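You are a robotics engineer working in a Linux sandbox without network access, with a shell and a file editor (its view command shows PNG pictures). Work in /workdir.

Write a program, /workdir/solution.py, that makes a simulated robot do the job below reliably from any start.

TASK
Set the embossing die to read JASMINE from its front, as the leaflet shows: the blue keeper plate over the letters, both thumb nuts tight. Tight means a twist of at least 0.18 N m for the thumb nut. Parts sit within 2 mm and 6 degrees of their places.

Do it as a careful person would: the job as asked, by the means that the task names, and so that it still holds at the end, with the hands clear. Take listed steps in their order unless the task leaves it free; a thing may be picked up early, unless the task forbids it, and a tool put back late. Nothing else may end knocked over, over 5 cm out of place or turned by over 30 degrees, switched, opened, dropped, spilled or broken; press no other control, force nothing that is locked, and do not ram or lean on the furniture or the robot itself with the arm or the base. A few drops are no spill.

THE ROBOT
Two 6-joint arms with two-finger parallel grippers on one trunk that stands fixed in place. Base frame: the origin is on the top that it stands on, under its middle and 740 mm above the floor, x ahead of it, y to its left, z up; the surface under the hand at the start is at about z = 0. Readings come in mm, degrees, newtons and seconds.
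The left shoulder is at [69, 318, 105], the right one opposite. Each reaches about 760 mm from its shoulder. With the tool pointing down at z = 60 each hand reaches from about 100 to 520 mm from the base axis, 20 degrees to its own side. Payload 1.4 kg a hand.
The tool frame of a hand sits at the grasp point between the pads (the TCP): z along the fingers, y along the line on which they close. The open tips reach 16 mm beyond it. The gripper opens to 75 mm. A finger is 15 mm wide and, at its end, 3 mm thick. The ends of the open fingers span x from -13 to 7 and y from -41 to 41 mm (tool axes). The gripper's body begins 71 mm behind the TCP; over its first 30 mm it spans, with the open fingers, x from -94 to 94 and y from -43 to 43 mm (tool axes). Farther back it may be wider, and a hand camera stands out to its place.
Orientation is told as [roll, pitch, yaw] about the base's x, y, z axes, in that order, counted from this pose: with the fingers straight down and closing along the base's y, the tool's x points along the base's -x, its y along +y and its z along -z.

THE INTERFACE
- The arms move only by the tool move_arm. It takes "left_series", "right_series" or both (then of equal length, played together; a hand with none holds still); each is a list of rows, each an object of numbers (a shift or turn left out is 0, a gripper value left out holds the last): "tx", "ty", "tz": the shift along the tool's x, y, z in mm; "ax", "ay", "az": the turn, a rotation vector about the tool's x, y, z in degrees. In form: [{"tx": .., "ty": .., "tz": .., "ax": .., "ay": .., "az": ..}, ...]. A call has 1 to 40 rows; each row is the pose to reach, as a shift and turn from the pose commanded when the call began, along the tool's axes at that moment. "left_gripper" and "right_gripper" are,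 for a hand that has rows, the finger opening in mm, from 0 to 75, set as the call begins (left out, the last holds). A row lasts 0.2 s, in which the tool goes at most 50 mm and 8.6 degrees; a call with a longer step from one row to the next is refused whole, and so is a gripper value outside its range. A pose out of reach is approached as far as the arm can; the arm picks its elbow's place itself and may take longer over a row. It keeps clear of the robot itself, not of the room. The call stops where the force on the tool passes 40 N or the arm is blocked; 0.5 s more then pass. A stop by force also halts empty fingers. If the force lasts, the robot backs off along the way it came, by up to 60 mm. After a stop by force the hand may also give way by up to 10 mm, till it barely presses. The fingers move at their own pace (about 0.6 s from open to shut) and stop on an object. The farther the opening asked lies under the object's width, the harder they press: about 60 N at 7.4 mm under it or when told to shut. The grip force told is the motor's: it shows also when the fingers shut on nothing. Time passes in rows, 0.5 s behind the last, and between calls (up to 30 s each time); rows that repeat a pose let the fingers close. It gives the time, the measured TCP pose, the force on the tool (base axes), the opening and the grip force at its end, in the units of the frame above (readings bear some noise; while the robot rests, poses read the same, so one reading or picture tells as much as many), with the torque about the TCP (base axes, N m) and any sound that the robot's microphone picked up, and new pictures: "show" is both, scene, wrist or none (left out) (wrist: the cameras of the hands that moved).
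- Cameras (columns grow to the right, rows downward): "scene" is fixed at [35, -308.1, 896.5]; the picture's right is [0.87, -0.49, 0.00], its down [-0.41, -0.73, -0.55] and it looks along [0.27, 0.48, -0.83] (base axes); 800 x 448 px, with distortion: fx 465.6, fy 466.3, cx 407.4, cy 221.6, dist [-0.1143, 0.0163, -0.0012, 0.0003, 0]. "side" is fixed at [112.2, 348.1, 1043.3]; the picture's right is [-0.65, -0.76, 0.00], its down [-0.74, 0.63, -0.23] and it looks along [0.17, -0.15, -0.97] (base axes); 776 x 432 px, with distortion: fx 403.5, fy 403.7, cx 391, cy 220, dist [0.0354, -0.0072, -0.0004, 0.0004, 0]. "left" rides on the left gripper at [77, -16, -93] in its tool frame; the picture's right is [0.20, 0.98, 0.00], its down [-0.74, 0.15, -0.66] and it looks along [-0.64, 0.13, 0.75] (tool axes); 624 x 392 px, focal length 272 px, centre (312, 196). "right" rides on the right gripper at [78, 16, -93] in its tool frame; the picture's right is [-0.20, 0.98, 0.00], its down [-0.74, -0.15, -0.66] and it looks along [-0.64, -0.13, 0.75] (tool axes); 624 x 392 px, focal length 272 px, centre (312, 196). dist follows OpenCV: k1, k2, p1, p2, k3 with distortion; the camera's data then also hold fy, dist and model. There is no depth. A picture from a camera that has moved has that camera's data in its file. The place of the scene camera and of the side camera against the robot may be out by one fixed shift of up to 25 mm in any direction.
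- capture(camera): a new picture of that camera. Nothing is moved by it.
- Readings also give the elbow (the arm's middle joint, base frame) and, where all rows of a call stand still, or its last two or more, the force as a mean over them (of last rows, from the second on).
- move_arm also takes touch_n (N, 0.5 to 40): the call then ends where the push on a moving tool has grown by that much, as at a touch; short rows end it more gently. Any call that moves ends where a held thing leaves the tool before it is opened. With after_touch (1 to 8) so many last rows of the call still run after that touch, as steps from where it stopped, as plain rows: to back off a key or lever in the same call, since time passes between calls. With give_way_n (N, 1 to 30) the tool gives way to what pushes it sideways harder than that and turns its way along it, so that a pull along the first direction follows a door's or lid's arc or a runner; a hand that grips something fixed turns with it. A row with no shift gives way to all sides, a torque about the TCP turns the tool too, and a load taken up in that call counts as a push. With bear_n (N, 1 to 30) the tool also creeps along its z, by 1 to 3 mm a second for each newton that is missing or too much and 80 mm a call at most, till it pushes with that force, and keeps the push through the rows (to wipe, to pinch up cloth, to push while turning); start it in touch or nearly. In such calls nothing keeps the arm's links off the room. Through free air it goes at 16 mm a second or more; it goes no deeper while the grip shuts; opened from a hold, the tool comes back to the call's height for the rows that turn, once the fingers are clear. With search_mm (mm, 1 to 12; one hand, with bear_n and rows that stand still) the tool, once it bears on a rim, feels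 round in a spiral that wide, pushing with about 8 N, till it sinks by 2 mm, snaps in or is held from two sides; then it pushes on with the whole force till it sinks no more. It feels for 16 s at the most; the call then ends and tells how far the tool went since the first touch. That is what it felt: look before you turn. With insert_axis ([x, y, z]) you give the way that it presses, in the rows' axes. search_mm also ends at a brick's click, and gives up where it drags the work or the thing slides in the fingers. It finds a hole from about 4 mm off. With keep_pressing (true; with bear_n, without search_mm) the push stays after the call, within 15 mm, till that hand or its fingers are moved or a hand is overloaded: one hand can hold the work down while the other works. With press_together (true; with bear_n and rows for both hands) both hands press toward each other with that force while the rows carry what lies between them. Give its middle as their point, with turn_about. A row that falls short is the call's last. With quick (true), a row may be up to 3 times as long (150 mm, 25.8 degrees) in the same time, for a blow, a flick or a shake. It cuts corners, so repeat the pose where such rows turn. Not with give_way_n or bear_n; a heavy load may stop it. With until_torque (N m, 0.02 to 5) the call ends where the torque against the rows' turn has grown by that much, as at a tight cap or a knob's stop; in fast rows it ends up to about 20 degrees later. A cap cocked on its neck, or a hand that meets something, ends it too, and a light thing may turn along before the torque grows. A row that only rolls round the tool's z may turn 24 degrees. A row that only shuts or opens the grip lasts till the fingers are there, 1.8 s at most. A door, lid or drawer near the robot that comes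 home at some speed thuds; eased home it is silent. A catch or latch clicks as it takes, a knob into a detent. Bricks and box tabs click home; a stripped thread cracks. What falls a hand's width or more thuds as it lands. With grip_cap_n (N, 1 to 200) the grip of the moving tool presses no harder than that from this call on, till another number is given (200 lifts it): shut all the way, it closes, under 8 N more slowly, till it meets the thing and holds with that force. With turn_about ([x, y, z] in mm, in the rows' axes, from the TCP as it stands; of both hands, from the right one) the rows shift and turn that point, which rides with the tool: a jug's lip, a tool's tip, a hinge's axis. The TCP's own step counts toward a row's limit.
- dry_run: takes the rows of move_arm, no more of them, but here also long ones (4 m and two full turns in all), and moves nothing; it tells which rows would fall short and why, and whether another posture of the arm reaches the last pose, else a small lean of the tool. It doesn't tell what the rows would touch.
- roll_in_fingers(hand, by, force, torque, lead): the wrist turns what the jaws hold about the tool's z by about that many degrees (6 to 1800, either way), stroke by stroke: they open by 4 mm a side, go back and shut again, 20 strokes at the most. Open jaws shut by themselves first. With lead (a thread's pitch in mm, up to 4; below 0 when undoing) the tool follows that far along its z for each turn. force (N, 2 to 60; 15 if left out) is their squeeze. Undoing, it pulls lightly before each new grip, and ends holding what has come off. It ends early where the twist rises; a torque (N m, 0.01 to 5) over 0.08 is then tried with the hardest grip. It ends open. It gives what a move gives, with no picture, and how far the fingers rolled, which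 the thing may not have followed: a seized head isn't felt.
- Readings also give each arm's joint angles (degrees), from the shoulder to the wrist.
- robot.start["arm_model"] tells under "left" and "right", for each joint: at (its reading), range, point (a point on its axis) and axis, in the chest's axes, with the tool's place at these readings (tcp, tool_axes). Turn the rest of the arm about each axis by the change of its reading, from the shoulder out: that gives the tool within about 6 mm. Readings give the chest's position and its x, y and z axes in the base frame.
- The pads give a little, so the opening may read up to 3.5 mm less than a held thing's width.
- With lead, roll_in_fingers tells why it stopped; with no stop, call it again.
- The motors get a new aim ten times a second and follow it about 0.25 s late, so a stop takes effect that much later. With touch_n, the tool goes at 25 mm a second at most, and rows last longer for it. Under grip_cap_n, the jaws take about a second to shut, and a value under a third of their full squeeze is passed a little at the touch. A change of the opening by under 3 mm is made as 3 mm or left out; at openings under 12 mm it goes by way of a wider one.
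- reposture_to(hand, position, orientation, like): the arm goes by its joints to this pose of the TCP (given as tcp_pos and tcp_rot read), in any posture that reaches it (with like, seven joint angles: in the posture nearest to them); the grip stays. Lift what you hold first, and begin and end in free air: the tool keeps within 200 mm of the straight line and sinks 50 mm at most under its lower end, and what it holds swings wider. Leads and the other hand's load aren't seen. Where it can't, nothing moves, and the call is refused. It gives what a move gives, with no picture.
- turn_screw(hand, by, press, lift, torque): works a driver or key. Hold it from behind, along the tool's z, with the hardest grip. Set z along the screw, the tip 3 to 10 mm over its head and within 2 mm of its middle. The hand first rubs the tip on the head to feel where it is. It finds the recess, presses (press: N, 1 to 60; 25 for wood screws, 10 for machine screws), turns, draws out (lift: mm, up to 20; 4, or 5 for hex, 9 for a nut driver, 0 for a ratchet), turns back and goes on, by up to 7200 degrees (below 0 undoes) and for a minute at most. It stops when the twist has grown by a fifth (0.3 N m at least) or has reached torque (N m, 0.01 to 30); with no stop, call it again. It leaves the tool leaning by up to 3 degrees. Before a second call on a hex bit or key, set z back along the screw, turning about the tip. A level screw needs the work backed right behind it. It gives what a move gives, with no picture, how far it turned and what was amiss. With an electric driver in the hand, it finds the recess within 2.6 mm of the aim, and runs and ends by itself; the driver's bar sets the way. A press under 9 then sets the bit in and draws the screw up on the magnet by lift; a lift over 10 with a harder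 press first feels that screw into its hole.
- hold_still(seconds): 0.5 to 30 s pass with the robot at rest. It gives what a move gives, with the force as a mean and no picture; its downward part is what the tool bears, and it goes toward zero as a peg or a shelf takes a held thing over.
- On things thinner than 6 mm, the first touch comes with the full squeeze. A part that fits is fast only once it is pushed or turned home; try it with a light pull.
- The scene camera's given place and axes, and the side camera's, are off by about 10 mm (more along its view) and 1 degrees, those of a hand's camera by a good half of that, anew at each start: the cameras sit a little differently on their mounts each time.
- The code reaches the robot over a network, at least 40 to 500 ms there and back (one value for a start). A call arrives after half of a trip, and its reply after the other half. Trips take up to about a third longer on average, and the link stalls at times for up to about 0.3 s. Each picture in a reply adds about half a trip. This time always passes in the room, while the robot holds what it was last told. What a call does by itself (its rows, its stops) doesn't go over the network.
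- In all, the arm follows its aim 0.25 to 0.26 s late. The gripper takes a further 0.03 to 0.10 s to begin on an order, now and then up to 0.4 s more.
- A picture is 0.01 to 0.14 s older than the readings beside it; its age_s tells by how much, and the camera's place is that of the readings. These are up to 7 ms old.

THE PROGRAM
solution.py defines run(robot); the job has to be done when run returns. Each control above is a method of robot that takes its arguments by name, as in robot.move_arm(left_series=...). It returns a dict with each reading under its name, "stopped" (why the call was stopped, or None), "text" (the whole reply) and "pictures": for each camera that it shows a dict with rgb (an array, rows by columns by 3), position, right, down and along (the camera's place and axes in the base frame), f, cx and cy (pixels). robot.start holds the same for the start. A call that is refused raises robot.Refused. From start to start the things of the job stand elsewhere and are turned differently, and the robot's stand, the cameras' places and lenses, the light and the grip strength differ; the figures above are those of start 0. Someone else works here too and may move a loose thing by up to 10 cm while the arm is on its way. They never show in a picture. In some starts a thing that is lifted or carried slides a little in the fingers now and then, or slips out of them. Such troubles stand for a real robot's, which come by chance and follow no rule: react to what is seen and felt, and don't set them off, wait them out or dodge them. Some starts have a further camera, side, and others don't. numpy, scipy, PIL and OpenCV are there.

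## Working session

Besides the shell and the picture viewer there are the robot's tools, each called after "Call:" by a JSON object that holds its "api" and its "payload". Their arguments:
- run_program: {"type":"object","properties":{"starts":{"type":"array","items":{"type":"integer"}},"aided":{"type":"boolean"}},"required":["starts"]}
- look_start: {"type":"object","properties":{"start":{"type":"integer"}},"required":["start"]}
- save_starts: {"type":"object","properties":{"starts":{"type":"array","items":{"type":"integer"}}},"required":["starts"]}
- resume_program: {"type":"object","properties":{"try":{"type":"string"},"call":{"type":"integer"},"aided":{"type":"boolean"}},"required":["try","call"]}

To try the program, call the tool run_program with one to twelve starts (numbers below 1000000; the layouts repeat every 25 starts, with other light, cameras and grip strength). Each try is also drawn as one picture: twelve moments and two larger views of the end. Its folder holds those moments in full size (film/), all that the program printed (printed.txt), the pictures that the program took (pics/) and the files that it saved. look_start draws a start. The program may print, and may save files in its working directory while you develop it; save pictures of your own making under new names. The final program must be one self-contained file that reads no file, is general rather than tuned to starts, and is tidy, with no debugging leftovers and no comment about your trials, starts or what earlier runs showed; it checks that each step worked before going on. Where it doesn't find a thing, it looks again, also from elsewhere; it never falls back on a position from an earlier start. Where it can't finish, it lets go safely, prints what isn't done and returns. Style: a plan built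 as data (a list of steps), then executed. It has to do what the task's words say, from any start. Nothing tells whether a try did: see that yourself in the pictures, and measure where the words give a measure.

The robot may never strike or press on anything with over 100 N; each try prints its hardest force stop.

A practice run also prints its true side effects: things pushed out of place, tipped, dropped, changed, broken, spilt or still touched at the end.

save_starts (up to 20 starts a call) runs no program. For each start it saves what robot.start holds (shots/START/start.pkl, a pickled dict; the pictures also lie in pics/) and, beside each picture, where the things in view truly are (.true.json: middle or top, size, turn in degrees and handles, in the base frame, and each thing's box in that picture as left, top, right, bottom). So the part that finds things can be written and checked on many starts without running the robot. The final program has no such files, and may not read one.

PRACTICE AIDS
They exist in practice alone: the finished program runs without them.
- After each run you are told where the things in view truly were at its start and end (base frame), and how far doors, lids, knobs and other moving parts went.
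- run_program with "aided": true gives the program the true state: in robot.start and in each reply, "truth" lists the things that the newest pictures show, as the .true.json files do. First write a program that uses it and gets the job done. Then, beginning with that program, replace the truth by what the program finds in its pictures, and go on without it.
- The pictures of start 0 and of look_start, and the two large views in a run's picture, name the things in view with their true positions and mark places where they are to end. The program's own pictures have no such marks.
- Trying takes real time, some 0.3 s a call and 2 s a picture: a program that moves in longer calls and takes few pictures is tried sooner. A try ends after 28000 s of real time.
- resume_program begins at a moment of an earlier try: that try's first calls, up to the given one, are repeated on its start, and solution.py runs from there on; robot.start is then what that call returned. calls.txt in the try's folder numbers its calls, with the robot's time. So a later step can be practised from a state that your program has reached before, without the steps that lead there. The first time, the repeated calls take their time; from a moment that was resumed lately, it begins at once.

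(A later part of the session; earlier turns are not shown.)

View /workdir/runs/055_start108/film.png

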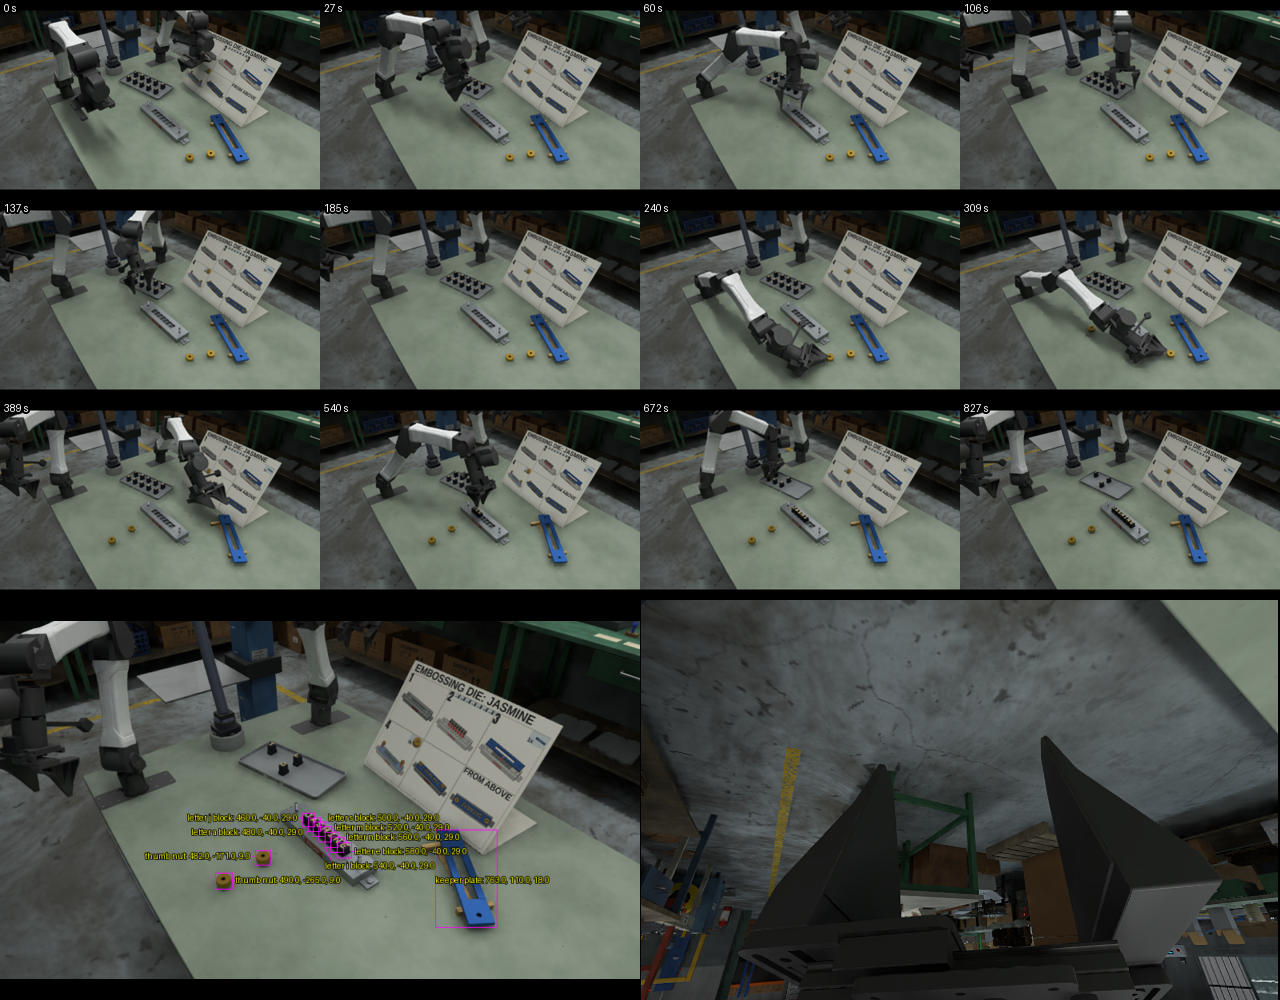

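```bash
cd /workdir; cat src/80_job.py
```

```text
# ---------------------------------------------------------------- choosing a hand and a grasp

DETOUR = {"block": 4.0, "plate": 7.0, "nut": 7.0}  # a single grasp that costs more may be given up for two


class Move:
    """A hand, its grasp in the part's frame, and the pose that the part is taken to: a seat on the die or a spot."""

    def __init__(self, cost, hand, grasp, goal, final):
        self.cost, self.hand, self.grasp, self.goal, self.final = cost, hand, grasp, goal, final


def wide_opening(thing, grasp):
    if thing.toppled:
        return 11 + np.ptp(corners_of(SOLIDS[thing.kind]), axis=0) @ grasp[:3, 1] ** 2
    return RIM_OPENING if by_rim(grasp) else min(75.0, WIDTHS[thing.kind] + 19 + 8 * (thing.kind == "plate"))


def taking_costs(hand, thing, tools, own):
    """A nut that seems just beyond reach is worth a closer look.
    A grasp costs more if the work hides the part from the camera, or if one like it has failed."""
    opening, tools = wide_opening(thing, tools[0]), thing.pose @ tools
    short = by_rim(tools) & (hand.leeway(hand.aim(tools)) <= 2) & (thing.kind == "nut")
    tools = np.where(short[:, None, None], above(tools, 0), tools)
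    work = [other for other in hand.things if other.kind == "die" or other.seat is not None]
    blind = np.any([other.hides((tools @ hand.mount)[:, :3, 3], thing.middle) for other in work], 0)
    failed = sum(np.exp(-np.linalg.norm(gap(tools, tool), axis=1) / 20) for by, tool in thing.misses if by is hand)
    return own + 10 * short + 3 * blind + failed + hand.doubt / 2 + awkwardness(hand, tools, opening, [thing])


def putting_costs(bench, hand, thing, seats, tools):
    """A hand that tilts much has its camera low, where it judges distance badly.
    The plate is not turned end for end without need."""
    tilting = np.minimum(np.maximum(tilt_of(tools) - 26, 0) / 7, 2.5) ** 2 * (thing.kind != "nut")
    turning = 2.0 * (seats[:, None, 0, 0] < 0) * (thing.kind == "plate")
    return (awkwardness(hand, bench.die.pose @ seats[:, None] @ tools, WIDTHS[thing.kind], [thing], 50)
            + hand.doubt / 2 + tilting + turning)


def direct_move(bench, thing, seats):
    """The best move that takes a part to one of its seats in one grasp."""
    tools, own = grasps(thing.kind)
    moves = []
    for hand in bench.hands:
        costs = taking_costs(hand, thing, tools, own) + putting_costs(bench, hand, thing, seats, tools)
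        seat, k = np.unravel_index(np.argmin(costs), costs.shape)
        cost = np.inf if thing.fallen else costs[seat, k] + 0.2 * hand.parked
        moves.append(Move(cost, hand, tools[k], seats[seat], True))
    return min(moves, key=lambda move: move.cost)


def first_grasps(bench, thing):
    """The ways [(cost, hand, grasp, attitude)] to take a part and hold it over a spot so that it can be let go."""
    if thing.toppled:
        sets = list(toppled_grasps(thing, floor_at(bench.things, thing.middle)))
    else:
        sets = [grasps(thing.kind), fetching_grasps(thing.kind)]
    holder = [[(0, hand, inverse(hand.hold))] for hand in bench.hands if hand.load is thing]
    ways = []
    for options in holder or [cheapest(zip(taking_costs(hand, thing, *kinds), itertools.repeat(hand), kinds[0]))
                              for hand in bench.hands for kinds in sets]:
        for cost, hand, grasp in options:
            finger_under = pose(12.5 * UP * (thing.kind == "plate") * by_rim(grasp))
            ways += [(cost + more, hand, grasp, attitude) for attitude, more in
                     (righting_attitudes(thing.kind, grasp) if thing.toppled else [(finger_under, 0)])]
    return cheapest(ways, 40)


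def cheapest(options, count=10):
    return sorted((option for option in options if np.isfinite(option[0])), key=lambda option: option[0])[:count]


def head_away(hand, poses):
    """A part on its side is easiest to stand up when its head points at the arm."""
    outward = poses[:, :2, 3] - hand.base[:2]
    return 3 * (poses[:, :2, 2] * outward).sum(1) / np.linalg.norm(outward, axis=1)


def stopover_move(bench, thing, seats, roughly=False, avoided=()):
    """The best move to a spot on the bench from where a second grasp takes the part to its seat.
    Roughly, only its cost is wanted."""
    tools, own = grasps(thing.kind)
    firsts = first_grasps(bench, thing)
    seconds = [(*option, pose()) for hand in bench.hands for option in cheapest(
        zip(own + putting_costs(bench, hand, thing, seats, tools).min(0), itertools.repeat(hand), tools))]
    if not firsts or not seconds:
        raise Trouble(f"the {thing} is out of reach" if seconds else f"the place of the {thing} is out of reach")
    if roughly:
        least = sum(min(option[0] for option in options) for options in (firsts, seconds))
        return Move(least + 3, None, None, None, False)

    def costs(options, spots, checked):
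        return np.array([cost + head_away(hand, spots @ attitude) + awkwardness(
            hand, spots @ attitude @ grasp, wide_opening(thing, grasp) if checked else None, [thing], 45, 12)
                         for cost, hand, grasp, attitude in options])

    spots, room = bench.free_spots(thing)
    detours = np.linalg.norm(spots[:, :3, 3] - thing.pose[:3, 3], axis=1) / 400 + np.maximum(55 - room, 0) / 50
    for other in avoided:
        detours[np.linalg.norm(spots[:, :3, 3] - other.pose[:3, 3], axis=1) < 330] = np.inf
    hopes = costs(firsts, spots, False).min(0) + costs(seconds, spots, False).min(0) + detours
    order = np.argsort(hopes)[:np.isfinite(hopes).sum()]
    for start in range(0, len(order), 150):
        some = order[start:start + 150]
        first = costs(firsts, spots[some], True)
        total = first.min(0) + costs(seconds, spots[some], True).min(0) + detours[some]
        if np.isfinite(total.min()):
            _, hand, grasp, attitude = firsts[np.argmin(first[:, np.argmin(total)])]
            return Move(total.min(), hand, grasp, spots[some[np.argmin(total)]] @ attitude, False)
    raise Trouble(f"there is no room to set the {thing} down")


def choose_move(bench, thing, seats, roughly=False):
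    moves = [direct_move(bench, thing, seats)]
    if moves[0].cost > DETOUR[thing.kind]:
        with contextlib.suppress(*[Trouble] * bool(np.isfinite(moves[0].cost))):
            moves.append(stopover_move(bench, thing, seats, roughly))
    return min(moves, key=lambda move: move.cost)


def pocket_seat(k):
    return flat(POCKETS[k], 0, -POCKET_DEPTH)


def seats_of(bench, thing):
    """The poses, in the die's frame, that a part may end in."""
    if thing.kind == "block":
        return pocket_seat(WORD.index(thing.letter))[None]
    if thing.kind == "plate":
        return flat(0, 0, 0, np.array([0, 180]))
    taken = [nut.seat[0, 3] for nut in bench.all("nut") if nut.seat is not None]
    return flat(next(x for x in STUDS if x not in taken), 0, PLATE_TOP, np.arange(0, 360, 15))


def letter_order(bench):
    """The word's blocks, beginning at the end that leaves the fingers more room in the tray and on the die."""
    def cost(blocks):
        total, poses = 0, [block.pose for block in blocks]
        for block in blocks:
            try:
                total += choose_move(bench, block, seats_of(bench, block), roughly=True).cost
            except Trouble:
                total += 100
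            block.pose = bench.die.pose @ seats_of(bench, block)[0]
        for block, where in zip(blocks, poses):
            block.pose = where
        return total
    blocks = [bench.block(letter) for letter in WORD]
    return min((blocks, blocks[::-1]), key=cost)


# ---------------------------------------------------------------- handling the parts

# Heights above its seat at which a part first meets the die, and at which it is home or safely on its way.
ENTRY = {"block": 10.0, "plate": 26.5, "nut": 18.5}
HOME = {"block": 0.0, "plate": 0.0, "nut": 9.0}
RUB = 1.5
# Where a part may have got to between the pads (two shifts and a pitch), and how freely a fit may move it from there.
SLIDES = ([((x, z, 0), (5, 0.3, 5, 0.3, 1, 0.3)) for x in (0, -5, 5) for z in (0, 5)]
          + [((0, 0, pitch), (2, 0.3, 2, 0.3, 6, 0.3)) for pitch in (0, -10, 10)])
# Where to try, back along the camera's line of sight and across it, in steps that suit each part's play.
TRIES = [(0, 0), (-1, 0), (1, 0), (0, 1), (0, -1), (-2, 0), (2, 0), (-1, -1), (1, 1), (-1, 1), (1, -1), (-3, 0), (3, 0)]
STEPS = {"block": (1.5, 1.2), "plate": (-1.5, 1.2), "nut": (2.2, 1.6)}


def lowest(hand, tool):
    """The height of the held part's lowest point at a pose of the tool."""
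    balls = hand.load.balls()
    return (apply(tool @ hand.hold, balls[:, :3])[:, 2] - balls[:, 3]).min() + 3


def well_held(hand):
    if hand.load.toppled:
        return 10 < hand.width < 33
    kind, grasp = hand.load.kind, inverse(hand.hold)
    if by_rim(grasp):
        return 6 < hand.width < 14.5
    return abs(hand.width + 0.5 - (16.0 if kind == "block" and abs(grasp[0, 1]) > 0.7 else WIDTHS[kind])) < 3


def check_grip(hand):
    if not well_held(hand):
        raise Trouble(f"the {hand.load} is not held as it should be")


def see_held(hand, slides=()):
    """Check on the part in the fingers, and note it if it has crept or made one of these slides; gives the view."""
    view = hand.look()
    check_grip(hand)
    shape, turn = hand.load.shape(held=True), np.kron(np.eye(2), hand.tool[:3, :3])

    def refit(guess, spread, reaches):
        prior = turn @ np.diag(np.array(spread) ** -2.0) @ turn.T
        return fit([view], shape, hand.tool @ guess, prior, reaches, noise=1.5)

    found = refit(hand.hold, (0.6, 0.3, 0.6, 0.3, 1, 0.3), (4, 3, 2))
    if hand.load.kind == "plate":
        found = max((refit(hand.hold @ pose((x, 0, 0)), (2, 0.3, 0.6, 0.3, 1, 0.3), (4, 3, 2))
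                     for x in (0, -5, 5, -10, 10)), key=Fit.merit)
    middle = pose(TIP - (0, 0, 5))
    slid = max((refit(middle @ nudge(np.array([x, 0, z, 0, pitch, 0])) @ inverse(middle) @ hand.hold,
                      spread, (8, 6, 5, 3.5, 2.5, 2)) for (x, z, pitch), spread in slides),
               key=Fit.merit, default=found)
    if slid.share > max(found.share + 0.2, 0.5) and slid.count > 1.5 * found.count:
        found = slid
    if found.share > 0.35:
        hand.hold = inverse(hand.tool) @ found.pose
    hand.load.pose = hand.tool @ hand.hold
    return view


def let_go(hand, where, opening):
    hand.load.pose, hand.load = where, None
    hand.grip(opening, may_stop=True)


def withdraw(hand, tool):
    """Take the open fingers away from a part that stands on its own."""
    if by_rim(tool):
        hand.glide(shifted(tool, 2 * UP), 5)
        hand.glide(above(tool, 2), 3)
    hand.glide(hand.eased(above(tool, 40)), 8)


def sight(bench, thing, move):
    """Bring the open hand above a part; gives the part's pose as seen from there, or None."""
    hand, tool, opening = move.hand, thing.pose @ move.grasp, wide_opening(thing, move.grasp)
    height = 35 + 2.5 * max(0, tilt_of(tool) - 28) * (not by_rim(tool))
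    for more in (0, 25):
        camera = above(tool, height + more) @ hand.mount
        _, down, along = apply(inverse(camera), thing.middle)
        camera = camera @ pose(axes=rot((max(0, np.degrees(np.arctan2(-down, along)) - 22), 0, 0)))
        hand.travel(hand.eased(camera @ inverse(hand.mount), 60), opening=75 if thing.toppled else opening)
        where = bench.spot(hand, hand.look(), thing, thing.pose[:3, 3], 20, 9)
        if where is not None:
            return where
    return None


def close_in(bench, thing, move, where):
    """Bring the open fingers down beside a part, or before its rim; gives its pose as seen from there, or None."""
    hand = move.hand
    for stage in range(4):
        tool = above(where @ move.grasp, 1.5 * by_rim(where @ move.grasp))
        miss = norm(gap(hand.tool, tool)[:3])
        if stage and miss < 1.5 + 0.5 * stage:
            break
        if not stage and (thing.toppled or norm(gap(hand.tool, tool)[:2]) > 4):
            hand.glide(hand.eased(shifted(tool, 33 * UP)), 6, opening=wide_opening(thing, move.grasp))
        if miss > 5:
            hand.glide(tool, 6)
        hand.settle(tool, 1.0, 1.2, 2)
        where = bench.see_again(hand, thing, where) if hand.tool[2, 3] < tool[2, 3] + 8 else None
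        if where is None:
            hand.rise(35)
            break
    return where


def take(bench, thing, move):
    """Pick a part up. Gives False, with the part's place corrected or put in doubt, if it has to be planned anew."""
    hand, grasp, expected, toppled = move.hand, move.grasp, thing.pose, thing.toppled
    thing.misses.append((hand, expected @ grasp))
    where = sight(bench, thing, move)
    if where is not None:
        changed = thing.toppled != toppled or norm(gap(expected, thing.pose)) > 12
        if changed or np.isinf(awkwardness(hand, thing.pose @ grasp, None, lift=25)):
            return False
        where = close_in(bench, thing, move, where)
    if where is None:
        bench.find_again(thing)
        return False
    tool = where @ grasp
    for share in (0.4, -0.06) if by_rim(tool) else ():
        hand.glide(hand.eased(shifted(tool, (above(tool, 0) - tool)[:3, 3] * share), 9), 2, press=2)
    hand.grip(0)
    hand.load, hand.hold, hand.source = thing, between_pads(inverse(hand.tool) @ where, thing.kind), where
    if not well_held(hand):
        let_go(hand, thing.pose, wide_opening(thing, grasp))
        withdraw(hand, tool)
        thing.margin = 1
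        return False
    thing.misses.clear()
    hand.glide(hand.eased(above(tool, 40 + max(0, where[2, 3] - lowest(hand, tool)))), 6)
    check_grip(hand)
    return True


def set_down(hand, move):
    """Put the held part on a spot of the bench."""
    thing = hand.load
    tool = move.goal @ (move.grasp if by_rim(hand.tool) else inverse(hand.hold))
    droop = max(0, -lowest(hand, tool))
    hand.travel(hand.eased(shifted(tool, (droop + 35) * UP)))
    if hand.width < 5:
        raise Trouble(f"the {thing} has slipped from the fingers")
    hand.glide(shifted(tool, min(droop, 8) * UP), 4, press=2)
    opening = RIM_OPENING if by_rim(tool) else hand.width + 12
    let_go(hand, move.goal if thing.toppled else levelled(move.goal, 0), opening)
    thing.margin, thing.fallen = 1, thing.toppled
    withdraw(hand, tool)


def sink(hand, tool):
    """Go down toward a pose with a tremor."""
    turns = np.arange(8)[:, None]
    way = shifted(tool, np.maximum(0, 1 - (turns + 1) / 5) * (hand.tool[2, 3] - tool[2, 3]) * UP)
    hand.drive(np.vstack([hand.aim(way) + TREMOR * (-1) ** turns, hand.aim(tool)]))


def rub(hand, tool, radius, sway):
    """Bear down lightly at a pose with a tremor, circling round it and swaying about the vertical."""
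    turns = np.arange(16)[:, None]
    angles = turns * np.pi / 8
    steps = np.c_[radius * np.cos(angles), radius * np.sin(angles), np.zeros((16, 3)), sway * np.sin(2 * angles)]
    hand.drive(np.vstack([hand.aim(moved(tool, steps)) + TREMOR * (-1) ** turns, hand.aim(tool)]), press=RUB)


def work_in(hand, tool, kind):
    """Work the held part down toward a pose of the tool; gives whether it got home."""
    radii, stuck, height = [1.5, 3], False, hand.tool[2, 3] - tool[2, 3]
    while height > HOME[kind] + 1.5 and (radii or not stuck):
        if stuck:
            rub(hand, shifted(tool, height * UP), radii.pop(0), 1.0 * (kind == "plate"))
        else:
            sink(hand, shifted(tool, max(min(height, ENTRY[kind]) - 5, HOME[kind] - 2.5) * UP))
        before, height = height, hand.tool[2, 3] - tool[2, 3]
        stuck = height > min(before, ENTRY[kind]) - 2.5
        if not stuck:
            tool, radii = pose(np.r_[hand.tool[:2, 3], tool[2, 3]], tool[:3, :3]), [1, 2, 3, 2, 3]
    return height < HOME[kind] + 3


def insert(bench, move):
    """Bring the held part onto its seat on the die, and let go of it there."""
    hand, seat = move.hand, move.goal
    thing, die, as_taken = hand.load, bench.die.pose, hand.hold
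    entry = ENTRY[thing.kind]

    def target(height, aside=(0, 0)):
        tool = die @ seat @ inverse(hand.hold)
        return shifted(tool, rot(yaw_of(tool) * UP) @ (*aside, height))

    hand.travel(hand.eased(target(entry + 22)))
    for attempt, aside in enumerate(np.multiply(TRIES, STEPS[thing.kind])):
        die = bench.see_die(hand, see_held(hand, SLIDES))
        hand.glide(target(entry + 5, aside), 5)
        for _ in range(2):
            hand.settle(target(entry + 5, aside), 0.7, 2, 2)
            die = bench.see_die(hand, see_held(hand))
            if norm(gap(hand.tool, target(0, aside))[:2]) < 1.2:
                break
        if work_in(hand, target(0, aside), thing.kind):
            check_grip(hand)
            thing.seat, thing.fallen = seat, False
            let_go(hand, bench.die.pose @ seat, WIDTHS[thing.kind] + 9)
            return hand.rise(45)
        hand.glide(target(entry + 10), 5)
        hand.hold = as_taken if attempt % 2 else hand.hold
        hand.glide(hand.eased(target(entry + 22 + 4 * (attempt % 3))), 5)
    raise Trouble(f"the {thing} does not go onto its seat")


def bring(bench, thing):
    """Fetch a part and seat it, by way of the bench top where one grasp cannot do both."""
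    for _ in range(9):
        if thing.seat is not None:
            return
        if thing.margin:
            bench.seek(thing)
        move = choose_move(bench, thing, seats_of(bench, thing))
        if take(bench, thing, move):
            if move.final:
                insert(bench, move)
                return
            set_down(move.hand, move)
    raise Trouble(f"the {thing} cannot be picked up")


def check_if_seated(bench, thing):
    """A block or a nut that has slipped right above its seat may have dropped onto it."""
    seat = seats_of(bench, thing)[0]
    place = (bench.die.pose @ seat)[:3, 3]
    if thing.kind == "plate" or norm(place[:2] - thing.pose[:2, 3]) > 14:
        return
    hand, view = bench.look_at(place + 20 * UP, (150, 190, 240))
    if hand:
        where = bench.see_die(hand, view) @ seat
        if bench.reads_as(view, where, thing.letter, [0]) if thing.letter else height_on_stud(view, where) is not None:
            thing.pose, thing.seat, thing.margin, thing.fallen = bench.die.pose @ seat, seat, 0, False


# ---------------------------------------------------------------- screwing a nut down

TIGHT, STROKE_GRIP, STROKE_OPENING = 0.3, 24.0, 42.0


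def stroke_poses(bench, nut):
    """The hand and the tool's poses, in the die's frame, for the longest clockwise stroke round a stud."""
    yaws, options = np.arange(720, 0, -5.0), []
    for hand, tilt in itertools.product(bench.hands, (0, 10, 20, 28, 34, 40, 45)):
        tools = flat(*nut.seat[:3, 3] + UP, yaws) @ nut_pinch(0, tilt)
        joints = hand.aim(bench.die.pose @ tools)
        free = hand.leeway(joints) > 7
        if free.any():
            free[free] = hand.room(joints[free], STROKE_OPENING, ignore=[nut], alone=True) > 2
        runs = [list(run) for good, run in itertools.groupby(range(len(yaws)), free.__getitem__) if good]
        options += [(5 * len(run) - tilt - 20 * hand.doubt, hand, tools[run]) for run in runs if len(run) > 5]
    if not options:
        raise Trouble("no hand can turn the nut")
    return max(options, key=lambda option: option[0])[1:]


def height_on_stud(view, seat):
    """How high a nut stands above this pose; None if there is no nut."""
    spread = (0.4, 0.4, 6, 0.2, 0.2, 0.1)
    found = max((fit([view], nut_shape, shifted(seat, z * UP), spread, (6, 5, 3.5, 2.5, 2), noise=2.0)
                 for z in (0, 3, 6, 9, 12)), key=Fit.merit)
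    return (inverse(seat) @ found.pose)[2, 3] if found.share > 0.4 else None


def nut_height(bench, hand, nut):
    """The die's pose, and how high the nut stands above its seat."""
    view = hand.look()
    die = bench.see_die(hand, view)
    return die, height_on_stud(view, die @ nut.seat)


def tighten(hand, die, tools):
    """Turn slowly with the hardest grip; gives whether the nut has resisted as a tight one does."""
    hand.follow(np.array([hand.joints, hand.aim(die @ tools[0])]))
    hand.grip(0)
    postures = hand.aim(die @ tools[:9])
    stopped = hand.drive(np.vstack([between(a, b, 2.5)[1:] for a, b in zip(postures, postures[1:])]),
                         may_stop=True, until_torque=TIGHT)
    hand.grip(STROKE_OPENING)
    return bool(stopped) and "torque" in stopped


def turn_nut(hand, die, tools, degrees):
    """Turn stroke by stroke with a light grip; gives whether the nut has resisted, and at which pose the hand is."""
    postures = hand.aim(die @ tools)

    def nearest():
        return np.argmin(np.abs(postures - hand.joints).sum(1))

    for _ in range(degrees // (5 * len(tools)) + 1):
        hand.follow(np.vstack([hand.joints, postures[nearest()::-1]]))
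        hand.settle(die @ tools[0], 1.5, 1.5, 1)
        hand.grip(STROKE_GRIP)
        stopped = hand.follow(postures, may_stop=True, until_torque=0.15)
        hand.grip(STROKE_OPENING)
        if stopped:
            break
    return bool(stopped), nearest()


def screw_down(bench, nut):
    hand, tools = stroke_poses(bench, nut)
    for at in (len(tools) // 2, 0, len(tools) - 1):
        hand.travel(hand.eased(shifted(bench.die.pose @ tools[at], 30 * UP)), opening=STROKE_OPENING)
        die, height = nut_height(bench, hand, nut)
        if height is not None:
            break
    else:
        nut.seat, nut.margin = None, 1
        raise Trouble("the nut is not on its stud")
    resisted = False
    for _ in range(9):
        hand.glide(die @ tools[at], 6)
        if resisted if height is None else height < (2 if resisted else 0.6):
            at = max(0, min(at, len(tools) - 9))
            if tighten(hand, die, tools[at:]) and tighten(hand, die, tools[at:]):
                return hand.rise(40)
        resisted, at = turn_nut(hand, die, tools, 700)
        hand.rise(30)
        die, height = nut_height(bench, hand, nut)
    raise Trouble("the nut does not come down tight")
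```

```bash
cd /workdir && ls runs/055_start108 runs/055_start108/pics | head -80; awk '{print substr($0,1,150)}' runs/055_start108/calls.txt | sed -n 100,160p
```

```text
runs/055_start108:
calls.txt
film
film.png
pics
printed.txt
solution.py

runs/055_start108/pics:
000_left.json
000_left.png
000_right.json
000_right.png
000_scene.json
000_scene.png
000_side.json
000_side.png
006_scene.json
006_scene.png
007_side.json
007_side.png
011_right.json
011_right.png
013_right.json
013_right.png
015_right.json
015_right.png
017_right.json
017_right.png
021_right.json
021_right.png
024_right.json
024_right.png
027_right.json
027_right.png
031_right.json
031_right.png
038_right.json
038_right.png
046_left.json
046_left.png
049_left.json
049_left.png
050_left.json
050_left.png
053_left.json
053_left.png
056_left.json
056_left.png
059_left.json
059_left.png
061_left.json
061_left.png
064_left.json
064_left.png
066_left.json
066_left.png
069_left.json
069_left.png
071_left.json
071_left.png
073_left.json
073_left.png
076_left.json
076_left.png
081_right.json
081_right.png
084_right.json
084_right.png
087_right.json
087_right.png
092_right.json
092_right.png
095_right.json
095_right.png
109_right.json
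109_right.png
112_right.json
112_right.png
117_right.json
100 318.5 s move_arm
101 322.7 s move_arm
102 325.5 s move_arm
103 327.1 s move_arm
104 328.0 s reposture_to
105 329.2 s move_arm
106 332.1 s move_arm
107 334.1 s move_arm
108 338.0 s move_arm
109 338.9 s move_arm
110 348.0 s move_arm
111 357.0 s move_arm
112 358.1 s move_arm
113 359.1 s move_arm
114 361.8 s move_arm
115 365.0 s move_arm
116 368.2 s move_arm
117 369.1 s move_arm
118 372.1 s move_arm
119 375.3 s move_arm
120 376.6 s move_arm
121 377.9 s move_arm
122 379.3 s move_arm
123 382.2 s move_arm
124 384.4 s move_arm
125 388.7 s move_arm
126 389.6 s move_arm
127 403.6 s move_arm
128 408.2 s move_arm
129 409.1 s move_arm
130 411.6 s move_arm
131 414.7 s move_arm
132 417.9 s move_arm
133 418.9 s move_arm
134 422.3 s move_arm
135 425.4 s move_arm
136 426.4 s move_arm
137 428.0 s move_arm
138 430.3 s move_arm
139 433.9 s move_arm
140 434.8 s move_arm
141 436.9 s move_arm
142 437.9 s move_arm
143 438.9 s move_arm
144 441.9 s move_arm
145 444.4 s move_arm
146 445.8 s move_arm
147 449.9 s move_arm
148 453.3 s move_arm
149 456.4 s move_arm
150 457.3 s move_arm
151 458.7 s move_arm
152 460.9 s move_arm
153 461.8 s move_arm
154 463.6 s move_arm
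155 466.0 s move_arm
156 471.0 s move_arm
157 472.0 s move_arm
158 476.3 s move_arm
159 480.8 s move_arm
160 485.4 s move_arm
```

```bash
cd /workdir && cat src/60_grasp.py src/90_plan.py; cat dev/harness.py
```

```text
# ---------------------------------------------------------------- ways to hold the parts

TIP = np.array([0.5, 0.0, 16.3])
WIDTHS = {"block": 18.0, "plate": 48.0, "nut": 28.4}
RIM_TILT, RIM_OPENING = 66.0, 22.0


def facing(yaw, tilt):
    """Tool axes with the fingers pointing down, and by tilt toward the direction yaw."""
    return rot((0, 0, yaw)) @ rot((0, -tilt, 0)) @ TOOL_DOWN


def pinch(yaw, tilt, ahead, height, at=(0, 0, 0)):
    """The tool's pose with its tip so far ahead of a point and so high above it."""
    axes = facing(yaw, tilt)
    return pose(at + rot((0, 0, yaw)) @ (ahead, 0, height) - axes @ TIP, axes)


def nut_pinch(yaw, tilt):
    return pinch(yaw, tilt, 0.13 * tilt - 2, 6.5 + 0.03 * tilt)


def grasps(kind):
    """The tool's poses in the part's own frame, and what each costs."""
    if kind == "block":
        found = [(pinch(yaw, tilt, 0.22 * tilt - 3.4, 14.5 + 0.03 * tilt), abs(tilt - 8) / 25)
                 for yaw in (0, 180) for tilt in (-10, 0, 8, 16, 24, 30, 35, 38, 40, 42, 44, 48, 52)]
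    elif kind == "nut":
        found = [(nut_pinch(yaw, tilt), tilt / 25) for yaw in range(0, 360, 15) for tilt in (0, 10, 20, 28, 34, 40, 45)]
    else:
        found = [(pinch(yaw, tilt, 0.08 * tilt - 1, 2 + 0.08 * tilt), tilt / 25)
                 for yaw in (0, 180) for tilt in (0, 8, 16, 24, 30, 35, 40, 44)]
    return np.array([grasp for grasp, _ in found]), np.array([cost for _, cost in found])


def fetching_grasps(kind):
    """Grasps that serve only to bring a part nearer: across a block, or with one finger under a rim
    and the other on top, where the hand lies nearly flat and reaches farthest."""
    if kind == "block":
        tools = [pinch(yaw, tilt, 0.22 * tilt - 3.4, 14.5 + 0.03 * tilt)
                 for yaw in (90, 270) for tilt in range(0, 51, 10)]
        return np.array(tools), np.tile(np.arange(6) * 0.4, 2)
    if kind == "nut":
        found = [(yaw, RIM_TILT + more, rot((0, 0, yaw)) @ (-9.5 - more / 3, 0, 3.5), 3 + more)
                 for yaw in range(0, 360, 5) for more in (0, 3)]
    else:
        found = [(end + turn, RIM_TILT, rot((0, 0, end)) @ (-108, -0.3 * turn, -9), 3 + abs(turn) / 30)
                 for end in (0, 180) for turn in range(-50, 51, 10)]
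    tools = [pinch(yaw, tilt, 0, 0, lower_tip - RIM_OPENING / 2 * facing(yaw, tilt)[:, 0])
             @ pose(axes=rot((0, 0, roll))) for yaw, tilt, lower_tip, _ in found for roll in (-90, 90)]
    return np.array(tools), np.repeat([cost for *_, cost in found], 2)


def tilt_of(tools):
    return np.degrees(np.arccos(np.clip(-tools[..., 2, 2], -1, 1)))


def by_rim(tools):
    return np.abs(tools[..., 2, 1]) > 0.6


def above(tools, height):
    """The poses from which these grasps are reached; a rim is reached from behind."""
    return shifted(tools, height * UP - 32 * by_rim(tools)[..., None] * tools[..., :3, 2] * (1, 1, 0))


def awkwardness(hand, tools, opening=None, ignore=(), lift=35.0, wary=0.0):
    """How awkward it is to work at each of these tool poses and above it; infinite where it cannot be done.
    Without an opening, only the joints count."""
    joints = hand.aim(np.stack([tools, above(tools, lift)]).reshape(2, -1, 4, 4))
    leeway = hand.leeway(joints).min(0)
    room = np.where(leeway > 2, 9.0, -1.0)
    if opening is not None and (leeway > 2).any():
        room[leeway > 2] = np.minimum(*[hand.room(postures[leeway > 2], opening, ignore=ignore, alone=True, wary=wary)
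                                        for postures in joints]) + 1
    cost = np.where(room >= 0, 5 / np.maximum(leeway, 2) + 1 / (np.maximum(room, 0) + 0.7), np.inf)
    return cost.reshape(tools.shape[:-2])


def between_pads(hold, kind):
    """The part's pose in the tool's frame once the pads have centred it and squared it up."""
    axis = np.argmax(np.abs(hold[1, :3]))
    normal, pivot = hold[:3, axis] * np.sign(hold[1, axis]), apply(inverse(hold), TIP)
    pivot[axis] = MIDDLES[kind] * (axis == 2)
    if kind == "nut" and axis < 2:
        normal, pivot = (0, 1, 0) - hold[1, 2] * hold[:3, 2], np.array([0, 0, 12.0])
    axes = rot(np.degrees(np.cross(normal, (0, 1, 0)))) @ hold[:3, :3]
    return pose(apply(hold, pivot) * (1, 0, 1) - axes @ pivot, axes)


def vantages(hand, point, distances, least_steep, rolls=(0,)):
    """Tool poses from which the hand's camera has the point in view, best first, with their costs."""
    spots = [apply(hand.mount, distance * np.array(ray))
             for distance in distances for ray in ((0, -0.24, 0.97), (0, 0, 1))]
    axes = np.array([facing(yaw, tilt) @ rot(roll * UP) for yaw in range(0, 360, 15)
                     for tilt in (-15, 0, 12, 24, 36, 46) for roll in (rolls if tilt > 20 else [0])])
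    tools = np.concatenate([pose(point - axes @ spot, axes) for spot in spots])
    joints, eyes = hand.aim(tools), (tools @ hand.mount)[:, :3, 3]
    leeway, away, steep = hand.leeway(joints), np.linalg.norm(eyes - point, axis=1), steepness(eyes, point)
    keep = (leeway > 5) & (steep > least_steep) & (tools[:, 2, 3] - 41 * np.abs(tools[:, 2, 1]) > 65)
    if keep.any():
        keep[keep] = hand.room(joints[keep], 75, alone=True) > 10 + 7 * hand.doubt
    for thing in hand.things:
        if thing.kind in ("leaflet", "stand") and keep.any():
            keep[keep] = ~thing.hides(eyes[keep], point)
    costs = (4 / leeway + 2.5 * (1 - steep) + away / 150 + np.abs(joints - hand.joints).max(1) / 200)[keep]
    return tools[keep][np.argsort(costs)], np.sort(costs)


# ---------------------------------------------------------------- the steps

def find_die(bench):
    bench.survey()
    bench.refresh_views()
    bench.survey()
    first = bench.seek(bench.die)
    for hand in (first, first.other):
        bench.calibrate(hand)
    if bench.find_front() > 0:
        bench.calibration.turn_die()
        bench.die.pose = bench.die.pose @ flat(0, 0, 0, 180)


def find_parts(bench):
    bench.read_tray()
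    bench.correct_cameras()
    bench.find_leaflet(20 if len(bench.views) > 1 else 30)
    plate = bench.all("plate")[0]
    bench.seek(plate)
    plate.pose = pointing(plate.pose, bench.die.pose[:3, 0])
    while len(bench.all("nut")) < len(STUDS):
        known = [nut.pose[:2, 3] for nut in bench.all("nut")]
        where = next(where for _, where, _ in bench.candidates("nut", 3)
                     if all(norm(where[:2, 3] - place) > 22 for place in known))
        bench.things.append(Thing("nut", where, 15))
        bench.seek(bench.things[-1])


def next_fetch(bench):
    """Of the plate and the nuts that lie too far for a proper grasp: the easiest one to bring nearer, and how.
    If none can be had, a nut that may be in the way."""
    def moves(parts, avoided=()):
        for part in parts:
            with contextlib.suppress(Trouble):
                yield part, stopover_move(bench, part, seats_of(bench, part), avoided=avoided)

    loose = [part for part in bench.all("nut") + bench.all("plate") if part.seat is None]
    for part in loose:
        if part.margin:
            bench.seek(part)
    far = [part for part in loose if direct_move(bench, part, seats_of(bench, part)).cost >= DETOUR[part.kind]]
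    beside = [nut for nut in loose if nut.kind == "nut" and any(0 < apart(nut, part) < 200 for part in far)]
    options = list(moves(far)) or list(moves(beside, far))
    return min(options, key=lambda option: option[1].cost, default=(None, None))


def fetch_far_parts(bench):
    for _ in range(8):
        part, move = next_fetch(bench)
        if part is None:
            return
        if take(bench, part, move):
            set_down(move.hand, move)


def read_word(bench):
    """For each pocket: how well the right letter shows in it the right way up, and how well anything else."""
    right, other = np.zeros(len(WORD)), np.zeros(len(WORD))
    for x in (0, -45, 45):
        hand, view = bench.look_at(apply(bench.die.pose, (x, 0, 20)), (150, 190, 240))
        if hand is None:
            continue
        die = bench.see_die(hand, view)
        for k, letter in enumerate(WORD):
            seat = die @ pocket_seat(k)
            scores = {(name, turn * (name not in SYMMETRIC)): score for turn in (0, 180)
                      for name, (score, _) in bench.letter_scores(view, seat, (turn,)).items()}
            score = scores.pop((letter, 0))
            if score > right[k]:
                right[k], other[k] = score, max(scores.values())
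        if (right > np.maximum(other, 0.25)).all():
            break
    return right, other


def check_word(bench):
    for letter, right, other in zip(WORD, *read_word(bench)):
        block = bench.block(letter)
        if max(right, other) < 0.12:
            block.seat, block.margin = None, 1
            bring(bench, block)
        elif other > right + 0.2:
            raise Trouble(f"the die does not read {WORD} at the {letter}")


def lay_plate(bench):
    bring(bench, bench.all("plate")[0])


def fasten_nut(bench, stud):
    nut = next((nut for nut in bench.all("nut") if nut.seat is not None and nut.seat[0, 3] == stud), None)
    if nut is None:
        nut = min((nut for nut in bench.all("nut") if nut.seat is None),
                  key=lambda nut: (not nut.fallen, direct_move(bench, nut, seats_of(bench, nut)).cost))
        bring(bench, nut)
    screw_down(bench, nut)


def clear_hands(bench):
    recover(bench)
    for hand in bench.hands:
        hand.park()


SURVEY = [("find the die and its front", find_die), ("find the letters, the plate and the nuts", find_parts)]


def assembly(bench):
    return ([("fetch the far parts", fetch_far_parts)]
            + [(f"set the {block}", bring, block) for block in letter_order(bench)]
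            + [("check the word", check_word), ("lay the keeper plate", lay_plate)]
            + [(f"fasten nut {n + 1}", fasten_nut, stud) for n, stud in enumerate(STUDS)])


def recover(bench):
    """After a trouble: get the hands empty and clear of the work."""
    for hand in bench.hands:
        if hand.load:
            hand.grip(0, may_stop=True)
        thing, lost = hand.load, hand.load and hand.width < 5
        if lost:
            let_go(hand, levelled(hand.tool @ hand.hold, 0), 40)
            thing.margin, thing.fallen = 1, True
        if hand.tool[2, 3] < 85:
            hand.rise(90 - hand.tool[2, 3], 6, may_stop=True)
        if lost:
            check_if_seated(bench, thing)
        elif thing:
            move = Move(0, hand, inverse(hand.hold), hand.source, False)
            with contextlib.suppress(Trouble):
                move = stopover_move(bench, thing, seats_of(bench, thing))
            set_down(hand, move)
    for thing in bench.things:
        thing.margin = max(thing.margin, thing.fallen)


def perform(bench, step):
    name, action, *arguments = step
    for attempt in range(6):
        try:
            if attempt:
                recover(bench)
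            action(bench, *arguments)
            print(f"done: {name}")
            return True
        except (Trouble, ValueError, bench.robot.Refused) as trouble:
            print(f"trouble with '{name}': {trouble}")
    return False


def run(robot):
    bench = Bench(robot)
    plan = list(SURVEY)
    while plan and perform(bench, plan[0]):
        if plan.pop(0) == SURVEY[-1]:
            plan += assembly(bench)
    perform(bench, ("clear the hands", clear_hands))
    if plan:
        print("NOT DONE: " + "; ".join(step[0] for step in plan))
# dev harness: logs, overlays, checkpoints at each step, resume
from dbg import *
import lib,traceback
CFG=dict(stop=None,resume=None)
def wrap_fn(owner,name,after=None,before=None):
    f=getattr(owner,name)
    def g(*a,**k):
        st=before(*a,**k) if before else None
        r=f(*a,**k)
        if after:after(r,st,*a,**k)
        return r
    setattr(owner,name,g)
LAST=[None]
def _bf(r,st,view,shape,*a,**k):LAST[0]=(r,shape)
wrap_fn(lib,'best_fit',_bf)
def tname(th):return {'block':f'letter {(th.letter or "").lower()} block','plate':'keeper plate','tray':'letter tray'}.get(th.kind)
def tru(th):
    if th.kind=='nut':return [(t['centre'],t['yaw'],t['tilt']) for t in TRUTH.get('nuts',[])]
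    t=TRUTH.get(tname(th));return t and (t['centre'],t['yaw'],t['tilt'])
def _sp(r,st,b,h,v,th,near,span,turn=None):
    f=LAST[0];say('spot',h.side[0],th,span,'NONE' if r is None else gap(st,r),f and f'{f[0].share:.2f} {f[0].count}',th.pose[:3,3].round(),round(yaw_of(th.pose)),tru(th) or '')
    overlay('spot_'+th.kind,v,[(f[1],f[0].pose)] if f else [],1.5)
def _sp0(b,h,v,th,*a):LAST[0]=None;return th.pose
wrap_fn(lib.Bench,'spot',_sp,_sp0)
FIT=[]
def _ft(r,st,views,shape,*a,**k):r.shape=shape;FIT.append(r);del FIT[:-14]
wrap_fn(lib,'fit',_ft)
def _sd(r,st,b,h,v):
    f=max(FIT[-6:],key=Fit.merit)
    say('die',h.side[0],'NONE' if r is st else gap(st,r),f'{f.share:.2f} {f.count}');overlay('die',v,[(f.shape,f.pose)]+([(h.load.shape(True),h.tool@h.hold)] if h.load else []),1.5)
wrap_fn(lib.Bench,'see_die',_sd,lambda b,h,v:b.die.pose)
def _sh(v,st,h,sl=()):
    say('held',gap(st,h.hold),' '.join(f'{f.share:.1f}/{f.count}' for f in FIT),tru(h.load) or '');overlay('held',v,[(h.load.shape(True),h.tool@h.hold)],*((1.5,) if h.load.kind=='plate' else (3,(200,100,440,300))))
wrap_fn(lib,'see_held',_sh,lambda h,sl=():(FIT.clear(),h.hold)[1])
wrap_fn(lib,'take',None,lambda b,th,m:say('move',th,m.hand.side,f'cost {m.cost:.1f} tilt {180-lean_of(m.grasp):.0f}','final' if m.final else f'spot {m.goal[:3,3]} {yaw_of(m.goal):.0f} rim {by_rim(m.grasp)}'))
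def _sa(r,st,b,h,th,where):
    f=max(FIT[-3 if th.kind=='plate' else -1:],key=Fit.merit)
    say('again','NONE' if r is None else gap(where,r),f'{f.share:.2f} {f.count}');overlay('again',LOOK[0],[(th.shape(),f.pose)],1.5)
LOOK=[None]
wrap_fn(lib.Hand,'look',lambda v,st,h:LOOK.__setitem__(0,v))
wrap_fn(lib.Bench,'see_again',_sa)
wrap_fn(lib,'sink',lambda r,st,h,T:say('sink',gap(T,h.tool),h.force))
wrap_fn(lib,'rub',lambda r,st,h,T,rad,sw:say('rub',rad,gap(T,h.tool),h.force))
wrap_fn(lib,'work_in',lambda r,st,h,T,k:say('work_in',r,gap(T,h.tool)),lambda h,T,k:say('aimed',gap(T,h.tool),round(float(tilt_of(T))),round(yaw_of(T)),h.load,tru(h.load) or ''))
wrap_fn(lib,'nut_height',lambda r,st,b,h,n:say('nut height',r[1],' '.join(f'{f.share:.2f}' for f in FIT[-5:]),tru(n)))
wrap_fn(lib,'stroke_poses',lambda r,*a:say('strokes',r[0].side,5*len(r[1]),round(180-lean_of(r[1][0]))))
wrap_fn(lib,'find_mount',lambda r,st,v,t:say('mount',round(r[1],2),gap(t,r[0])))
wrap_fn(lib.Bench,'find_front',lambda r,st,b:say('front',r,b.faces))
wrap_fn(lib.Bench,'find_leaflet',lambda r,st,b,m:say('leaflet',[(t.pose[:2,3],round(yaw_of(t.pose))) for t in b.all('leaflet')],tt('leaflet')))
wrap_fn(lib.Bench,'read_tray',lambda r,st,b:say('tray',[(t.letter,*t.pose[:2,3].round().astype(int).tolist(),round(yaw_of(t.pose)),t.margin) for t in b.all('block')]))
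def _pl(r,st,h,poses,opening=None,may_stop=False,**o):
    if 'until_torque' in o or (opening in(0,lib.STROKE_GRIP)) or (len(poses)==1 and 'show' not in o):say('play',len(poses),opening,r,'w',h.width,h.reply[h.side+'_grip_force'],h.torque,h.force,extra(h.reply)[:120] if r else '')
wrap_fn(lib.Hand,'play',_pl)
wrap_fn(lib,'read_word',lambda r,st,b:say('word',*r))
VIEWS=[]
wrap_fn(lib.Hand,'look',lambda v,st,h:VIEWS.append((NOW[0],h.side,v.rgb.astype(np.uint8),v.camera,h.mount,h.width)) if CFG.get('views') else None)
lib.Thing.fallen=False;lib.Thing.misses=[]
def _ff(r,st,v,th,others,near,span,hid):
    say('fallen?',th,span,[(round(lean_of(f.pose)),apply(f.pose,lib.MIDDLES[th.kind]*UP).round().tolist(),round(f.share,2),f.count) for f in r],tru(th) or '')
    overlay('fallen_'+th.kind,v,[(lib.block_shape() if th.kind=='block' else th.shape(),f.pose) for f in r],1.5)
    FALL.append((NOW[0],copy.deepcopy((th,others)),near,span,tru(th)));pickle.dump(FALL,open('fall.pkl','wb'))
FALL=[]
wrap_fn(lib,'fit_fallen',_ff)
wrap_fn(lib,'set_down',lambda r,th,h,m:say('set down',th,f'lean {lean_of(m.goal):.0f}',m.goal[:3,3]),lambda h,m:h.load)
def drop_test(b,names,seed):
    rng=np.random.default_rng(seed)
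    for name in names:
        th=b.block(name) if len(name)==1 else b.all(name[:-1])[int(name[-1])]
        say('===== drop',name);checkpoint((b,'drop'),'drop'+name)
        try:
            for _ in range(4):
                if th.margin:b.seek(th)
                m=lib.choose_move(b,th,lib.seats_of(b,th))
                if lib.take(b,th,m):break
            h=m.hand;to=(b.die.pose@m.goal if m.final else m.goal)[:3,3]-h.tool[:3,3];to[2]=0
            for _ in range(60):
                T=shifted(h.tool,to/norm(to)*rng.uniform(0,min(norm(to),CFG.get('far',200)))+rng.uniform(0,35)*UP)
                if th.kind!='plate':T=T@nudge(np.array([0,0,0,rng.uniform(-30,30),rng.uniform(-45,45),0]))
                if h.leeway(h.aim(T))>3 and h.room(h.aim(T))[0]>8:break
            h.travel(T);h.grip(75);h.glide(h.eased(shifted(h.tool,25*UP)));h.grip(0)
            say('dropped at',h.tool[:3,3])
            for k in range(8):
                try:
                    lib.recover(b)
                    if th.margin:b.seek(th)
                    if not th.fallen:say('STANDS',th,tru(th));break
                    m=lib.stopover_move(b,th,lib.seats_of(b,th))
                    if lib.take(b,th,m):lib.set_down(m.hand,m)
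                except lib.Trouble as e:say('trouble',e);th.margin=1
            else:say('GAVE UP',th)
        except lib.Trouble as e:say('drop trouble',e);lib.recover(b)
class Stop(BaseException):pass
def _pf(b,step):
    say('=====',step[0]);checkpoint((b,step[0]),step[0].split()[0]+step[0].split()[-1])
    if CFG['stop'] and CFG['stop'] in step[0]:raise Stop
wrap_fn(lib,'perform',None,_pf)
lib.print=lambda *a:(say(*a),'done' in a[0][:4] or print(*a))
def run(robot):
    try:
        if isinstance(CFG['resume'],list):
            CFG.update(min(CFG['resume'],key=lambda c:abs(max(h.reply['t'] for h in restore(robot,c['resume'])[0].hands)-robot.start['t'])))
        if CFG.get('drops'):
            b,name=restore(robot,CFG['resume']);drop_test(b,CFG['drops'],CFG.get('seed',0));raise Stop
        if CFG['resume']:
            b,name=restore(robot,CFG['resume']);plan=lib.SURVEY+(lib.assembly(b) if not name.startswith('find') else [])
            if name.startswith('set'):plan=[p for p in plan if not(p[0].startswith('set') and p[2].seat is not None)];k=3
            else:k=[p[0] for p in plan].index(name)
            lib.Bench.__init__=lambda s,r:s.__dict__.update(b.__dict__);lib.SURVEY=plan[k:]
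            if not name.startswith('find'):lib.assembly=lambda b:[]
            if CFG.get('slipped'):
                h=b.hands[CFG['slipped'][0]=='r'];th=b.block(CFG['slipped'][1])
                for g in b.hands:g.note(robot.start);g.anchored=False
                h.parked=False;h.load=th;h.hold=inverse(lib.grasps('block')[0][4]);lib.recover(b)
        lib.run(Spy(robot))
    except Stop:pass
    except Exception:
        say(traceback.format_exc());print(traceback.format_exc()[-700:])
    finally:
        save()
        if VIEWS:pickle.dump(VIEWS,open('views.pkl','wb'))
```

```bash
cd /workdir && cat build.sh; ./build.sh dev "views=True,stop='set the letter'"; ls runs/055_start108/pics | tail -n +80 | grep png | head -20
```

```text
#!/bin/sh
# build.sh final -> self-contained solution.py ; build.sh dev "CFG args" -> harness
cd /workdir
if [ "$1" = final ]; then cat src/*.py > solution.py; else
printf "import sys;sys.path.insert(0,'/workdir/dev')\nfrom harness import run,CFG\nCFG.update(%s)\n" "${2:-views=True}" > solution.py; fi
144_left.png
149_left.png
159_left.png
162_right.png
167_right.png
170_right.png
175_right.png
177_right.png
178_right.png
185_right.png
189_right.png
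193_right.png
198_right.png
205_right.png
207_right.png
212_right.png
216_right.png
224_right.png
229_right.png
233_right.png
```

Call:
{"api": "run_program", "payload": {"starts": [108], "aided": true}}

```text
start 108: the program ran to its end; ended at 526 s after 166 calls; force stops 0; side effects: none; picture: runs/056_start108/film.png
truly, at the start (base frame, mm): letter j block middle [334.0, 61.0, 19.0], turned 14.0 degrees; letter a block middle [288.0, 50.0, 19.0], turned 14.0 degrees; letter s block middle [321.0, 116.0, 19.0], turned 14.0 degrees; letter m block middle [181.0, 81.0, 19.0], turned 14.0 degrees; letter i block middle [274.0, 104.0, 19.0], turned 14.0 degrees; letter n block middle [148.0, 15.0, 19.0], turned 14.0 degrees; letter e block middle [194.0, 27.0, 19.0], turned 14.0 degrees; keeper plate middle [752.0, 102.0, 18.0], turned -25.0 degrees; thumb nut middle [768.0, -14.0, 9.0], turned -86.0 degrees; thumb nut middle [732.0, -84.0, 9.0], turned -15.0 degrees; leaflet middle [552.0, 311.0, 133.0], turned -5.0 degrees; letter l block middle [227.0, 93.0, 19.0], turned 14.0 degrees; letter tray middle [234.0, 65.0, 7.0], turned 14.0 degrees; letter o block middle [241.0, 38.0, 19.0], turned 14.0 degrees; letter t block middle [134.0, 70.0, 19.0], turned 14.0 degrees; plate rest middle [752.0, 102.0, 7.0], turned -25.0 degrees
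truly, at the end (base frame, mm): letter j block middle [334.0, 61.0, 19.0], turned 14.0 degrees; letter a block middle [288.0, 50.0, 19.0], turned 14.0 degrees; letter s block middle [321.0, 116.0, 19.0], turned 14.0 degrees; letter m block middle [181.0, 81.0, 19.0], turned 14.0 degrees; letter i block middle [274.0, 104.0, 19.0], turned 14.0 degrees; letter n block middle [148.0, 15.0, 19.0], turned 14.0 degrees; letter e block middle [194.0, 27.0, 19.0], turned 14.0 degrees; keeper plate middle [562.0, -386.0, 4.0], turned -39.0 degrees; thumb nut middle [519.0, -234.0, 9.0], turned -85.0 degrees; thumb nut middle [488.0, -151.0, 9.0], turned 13.0 degrees
```

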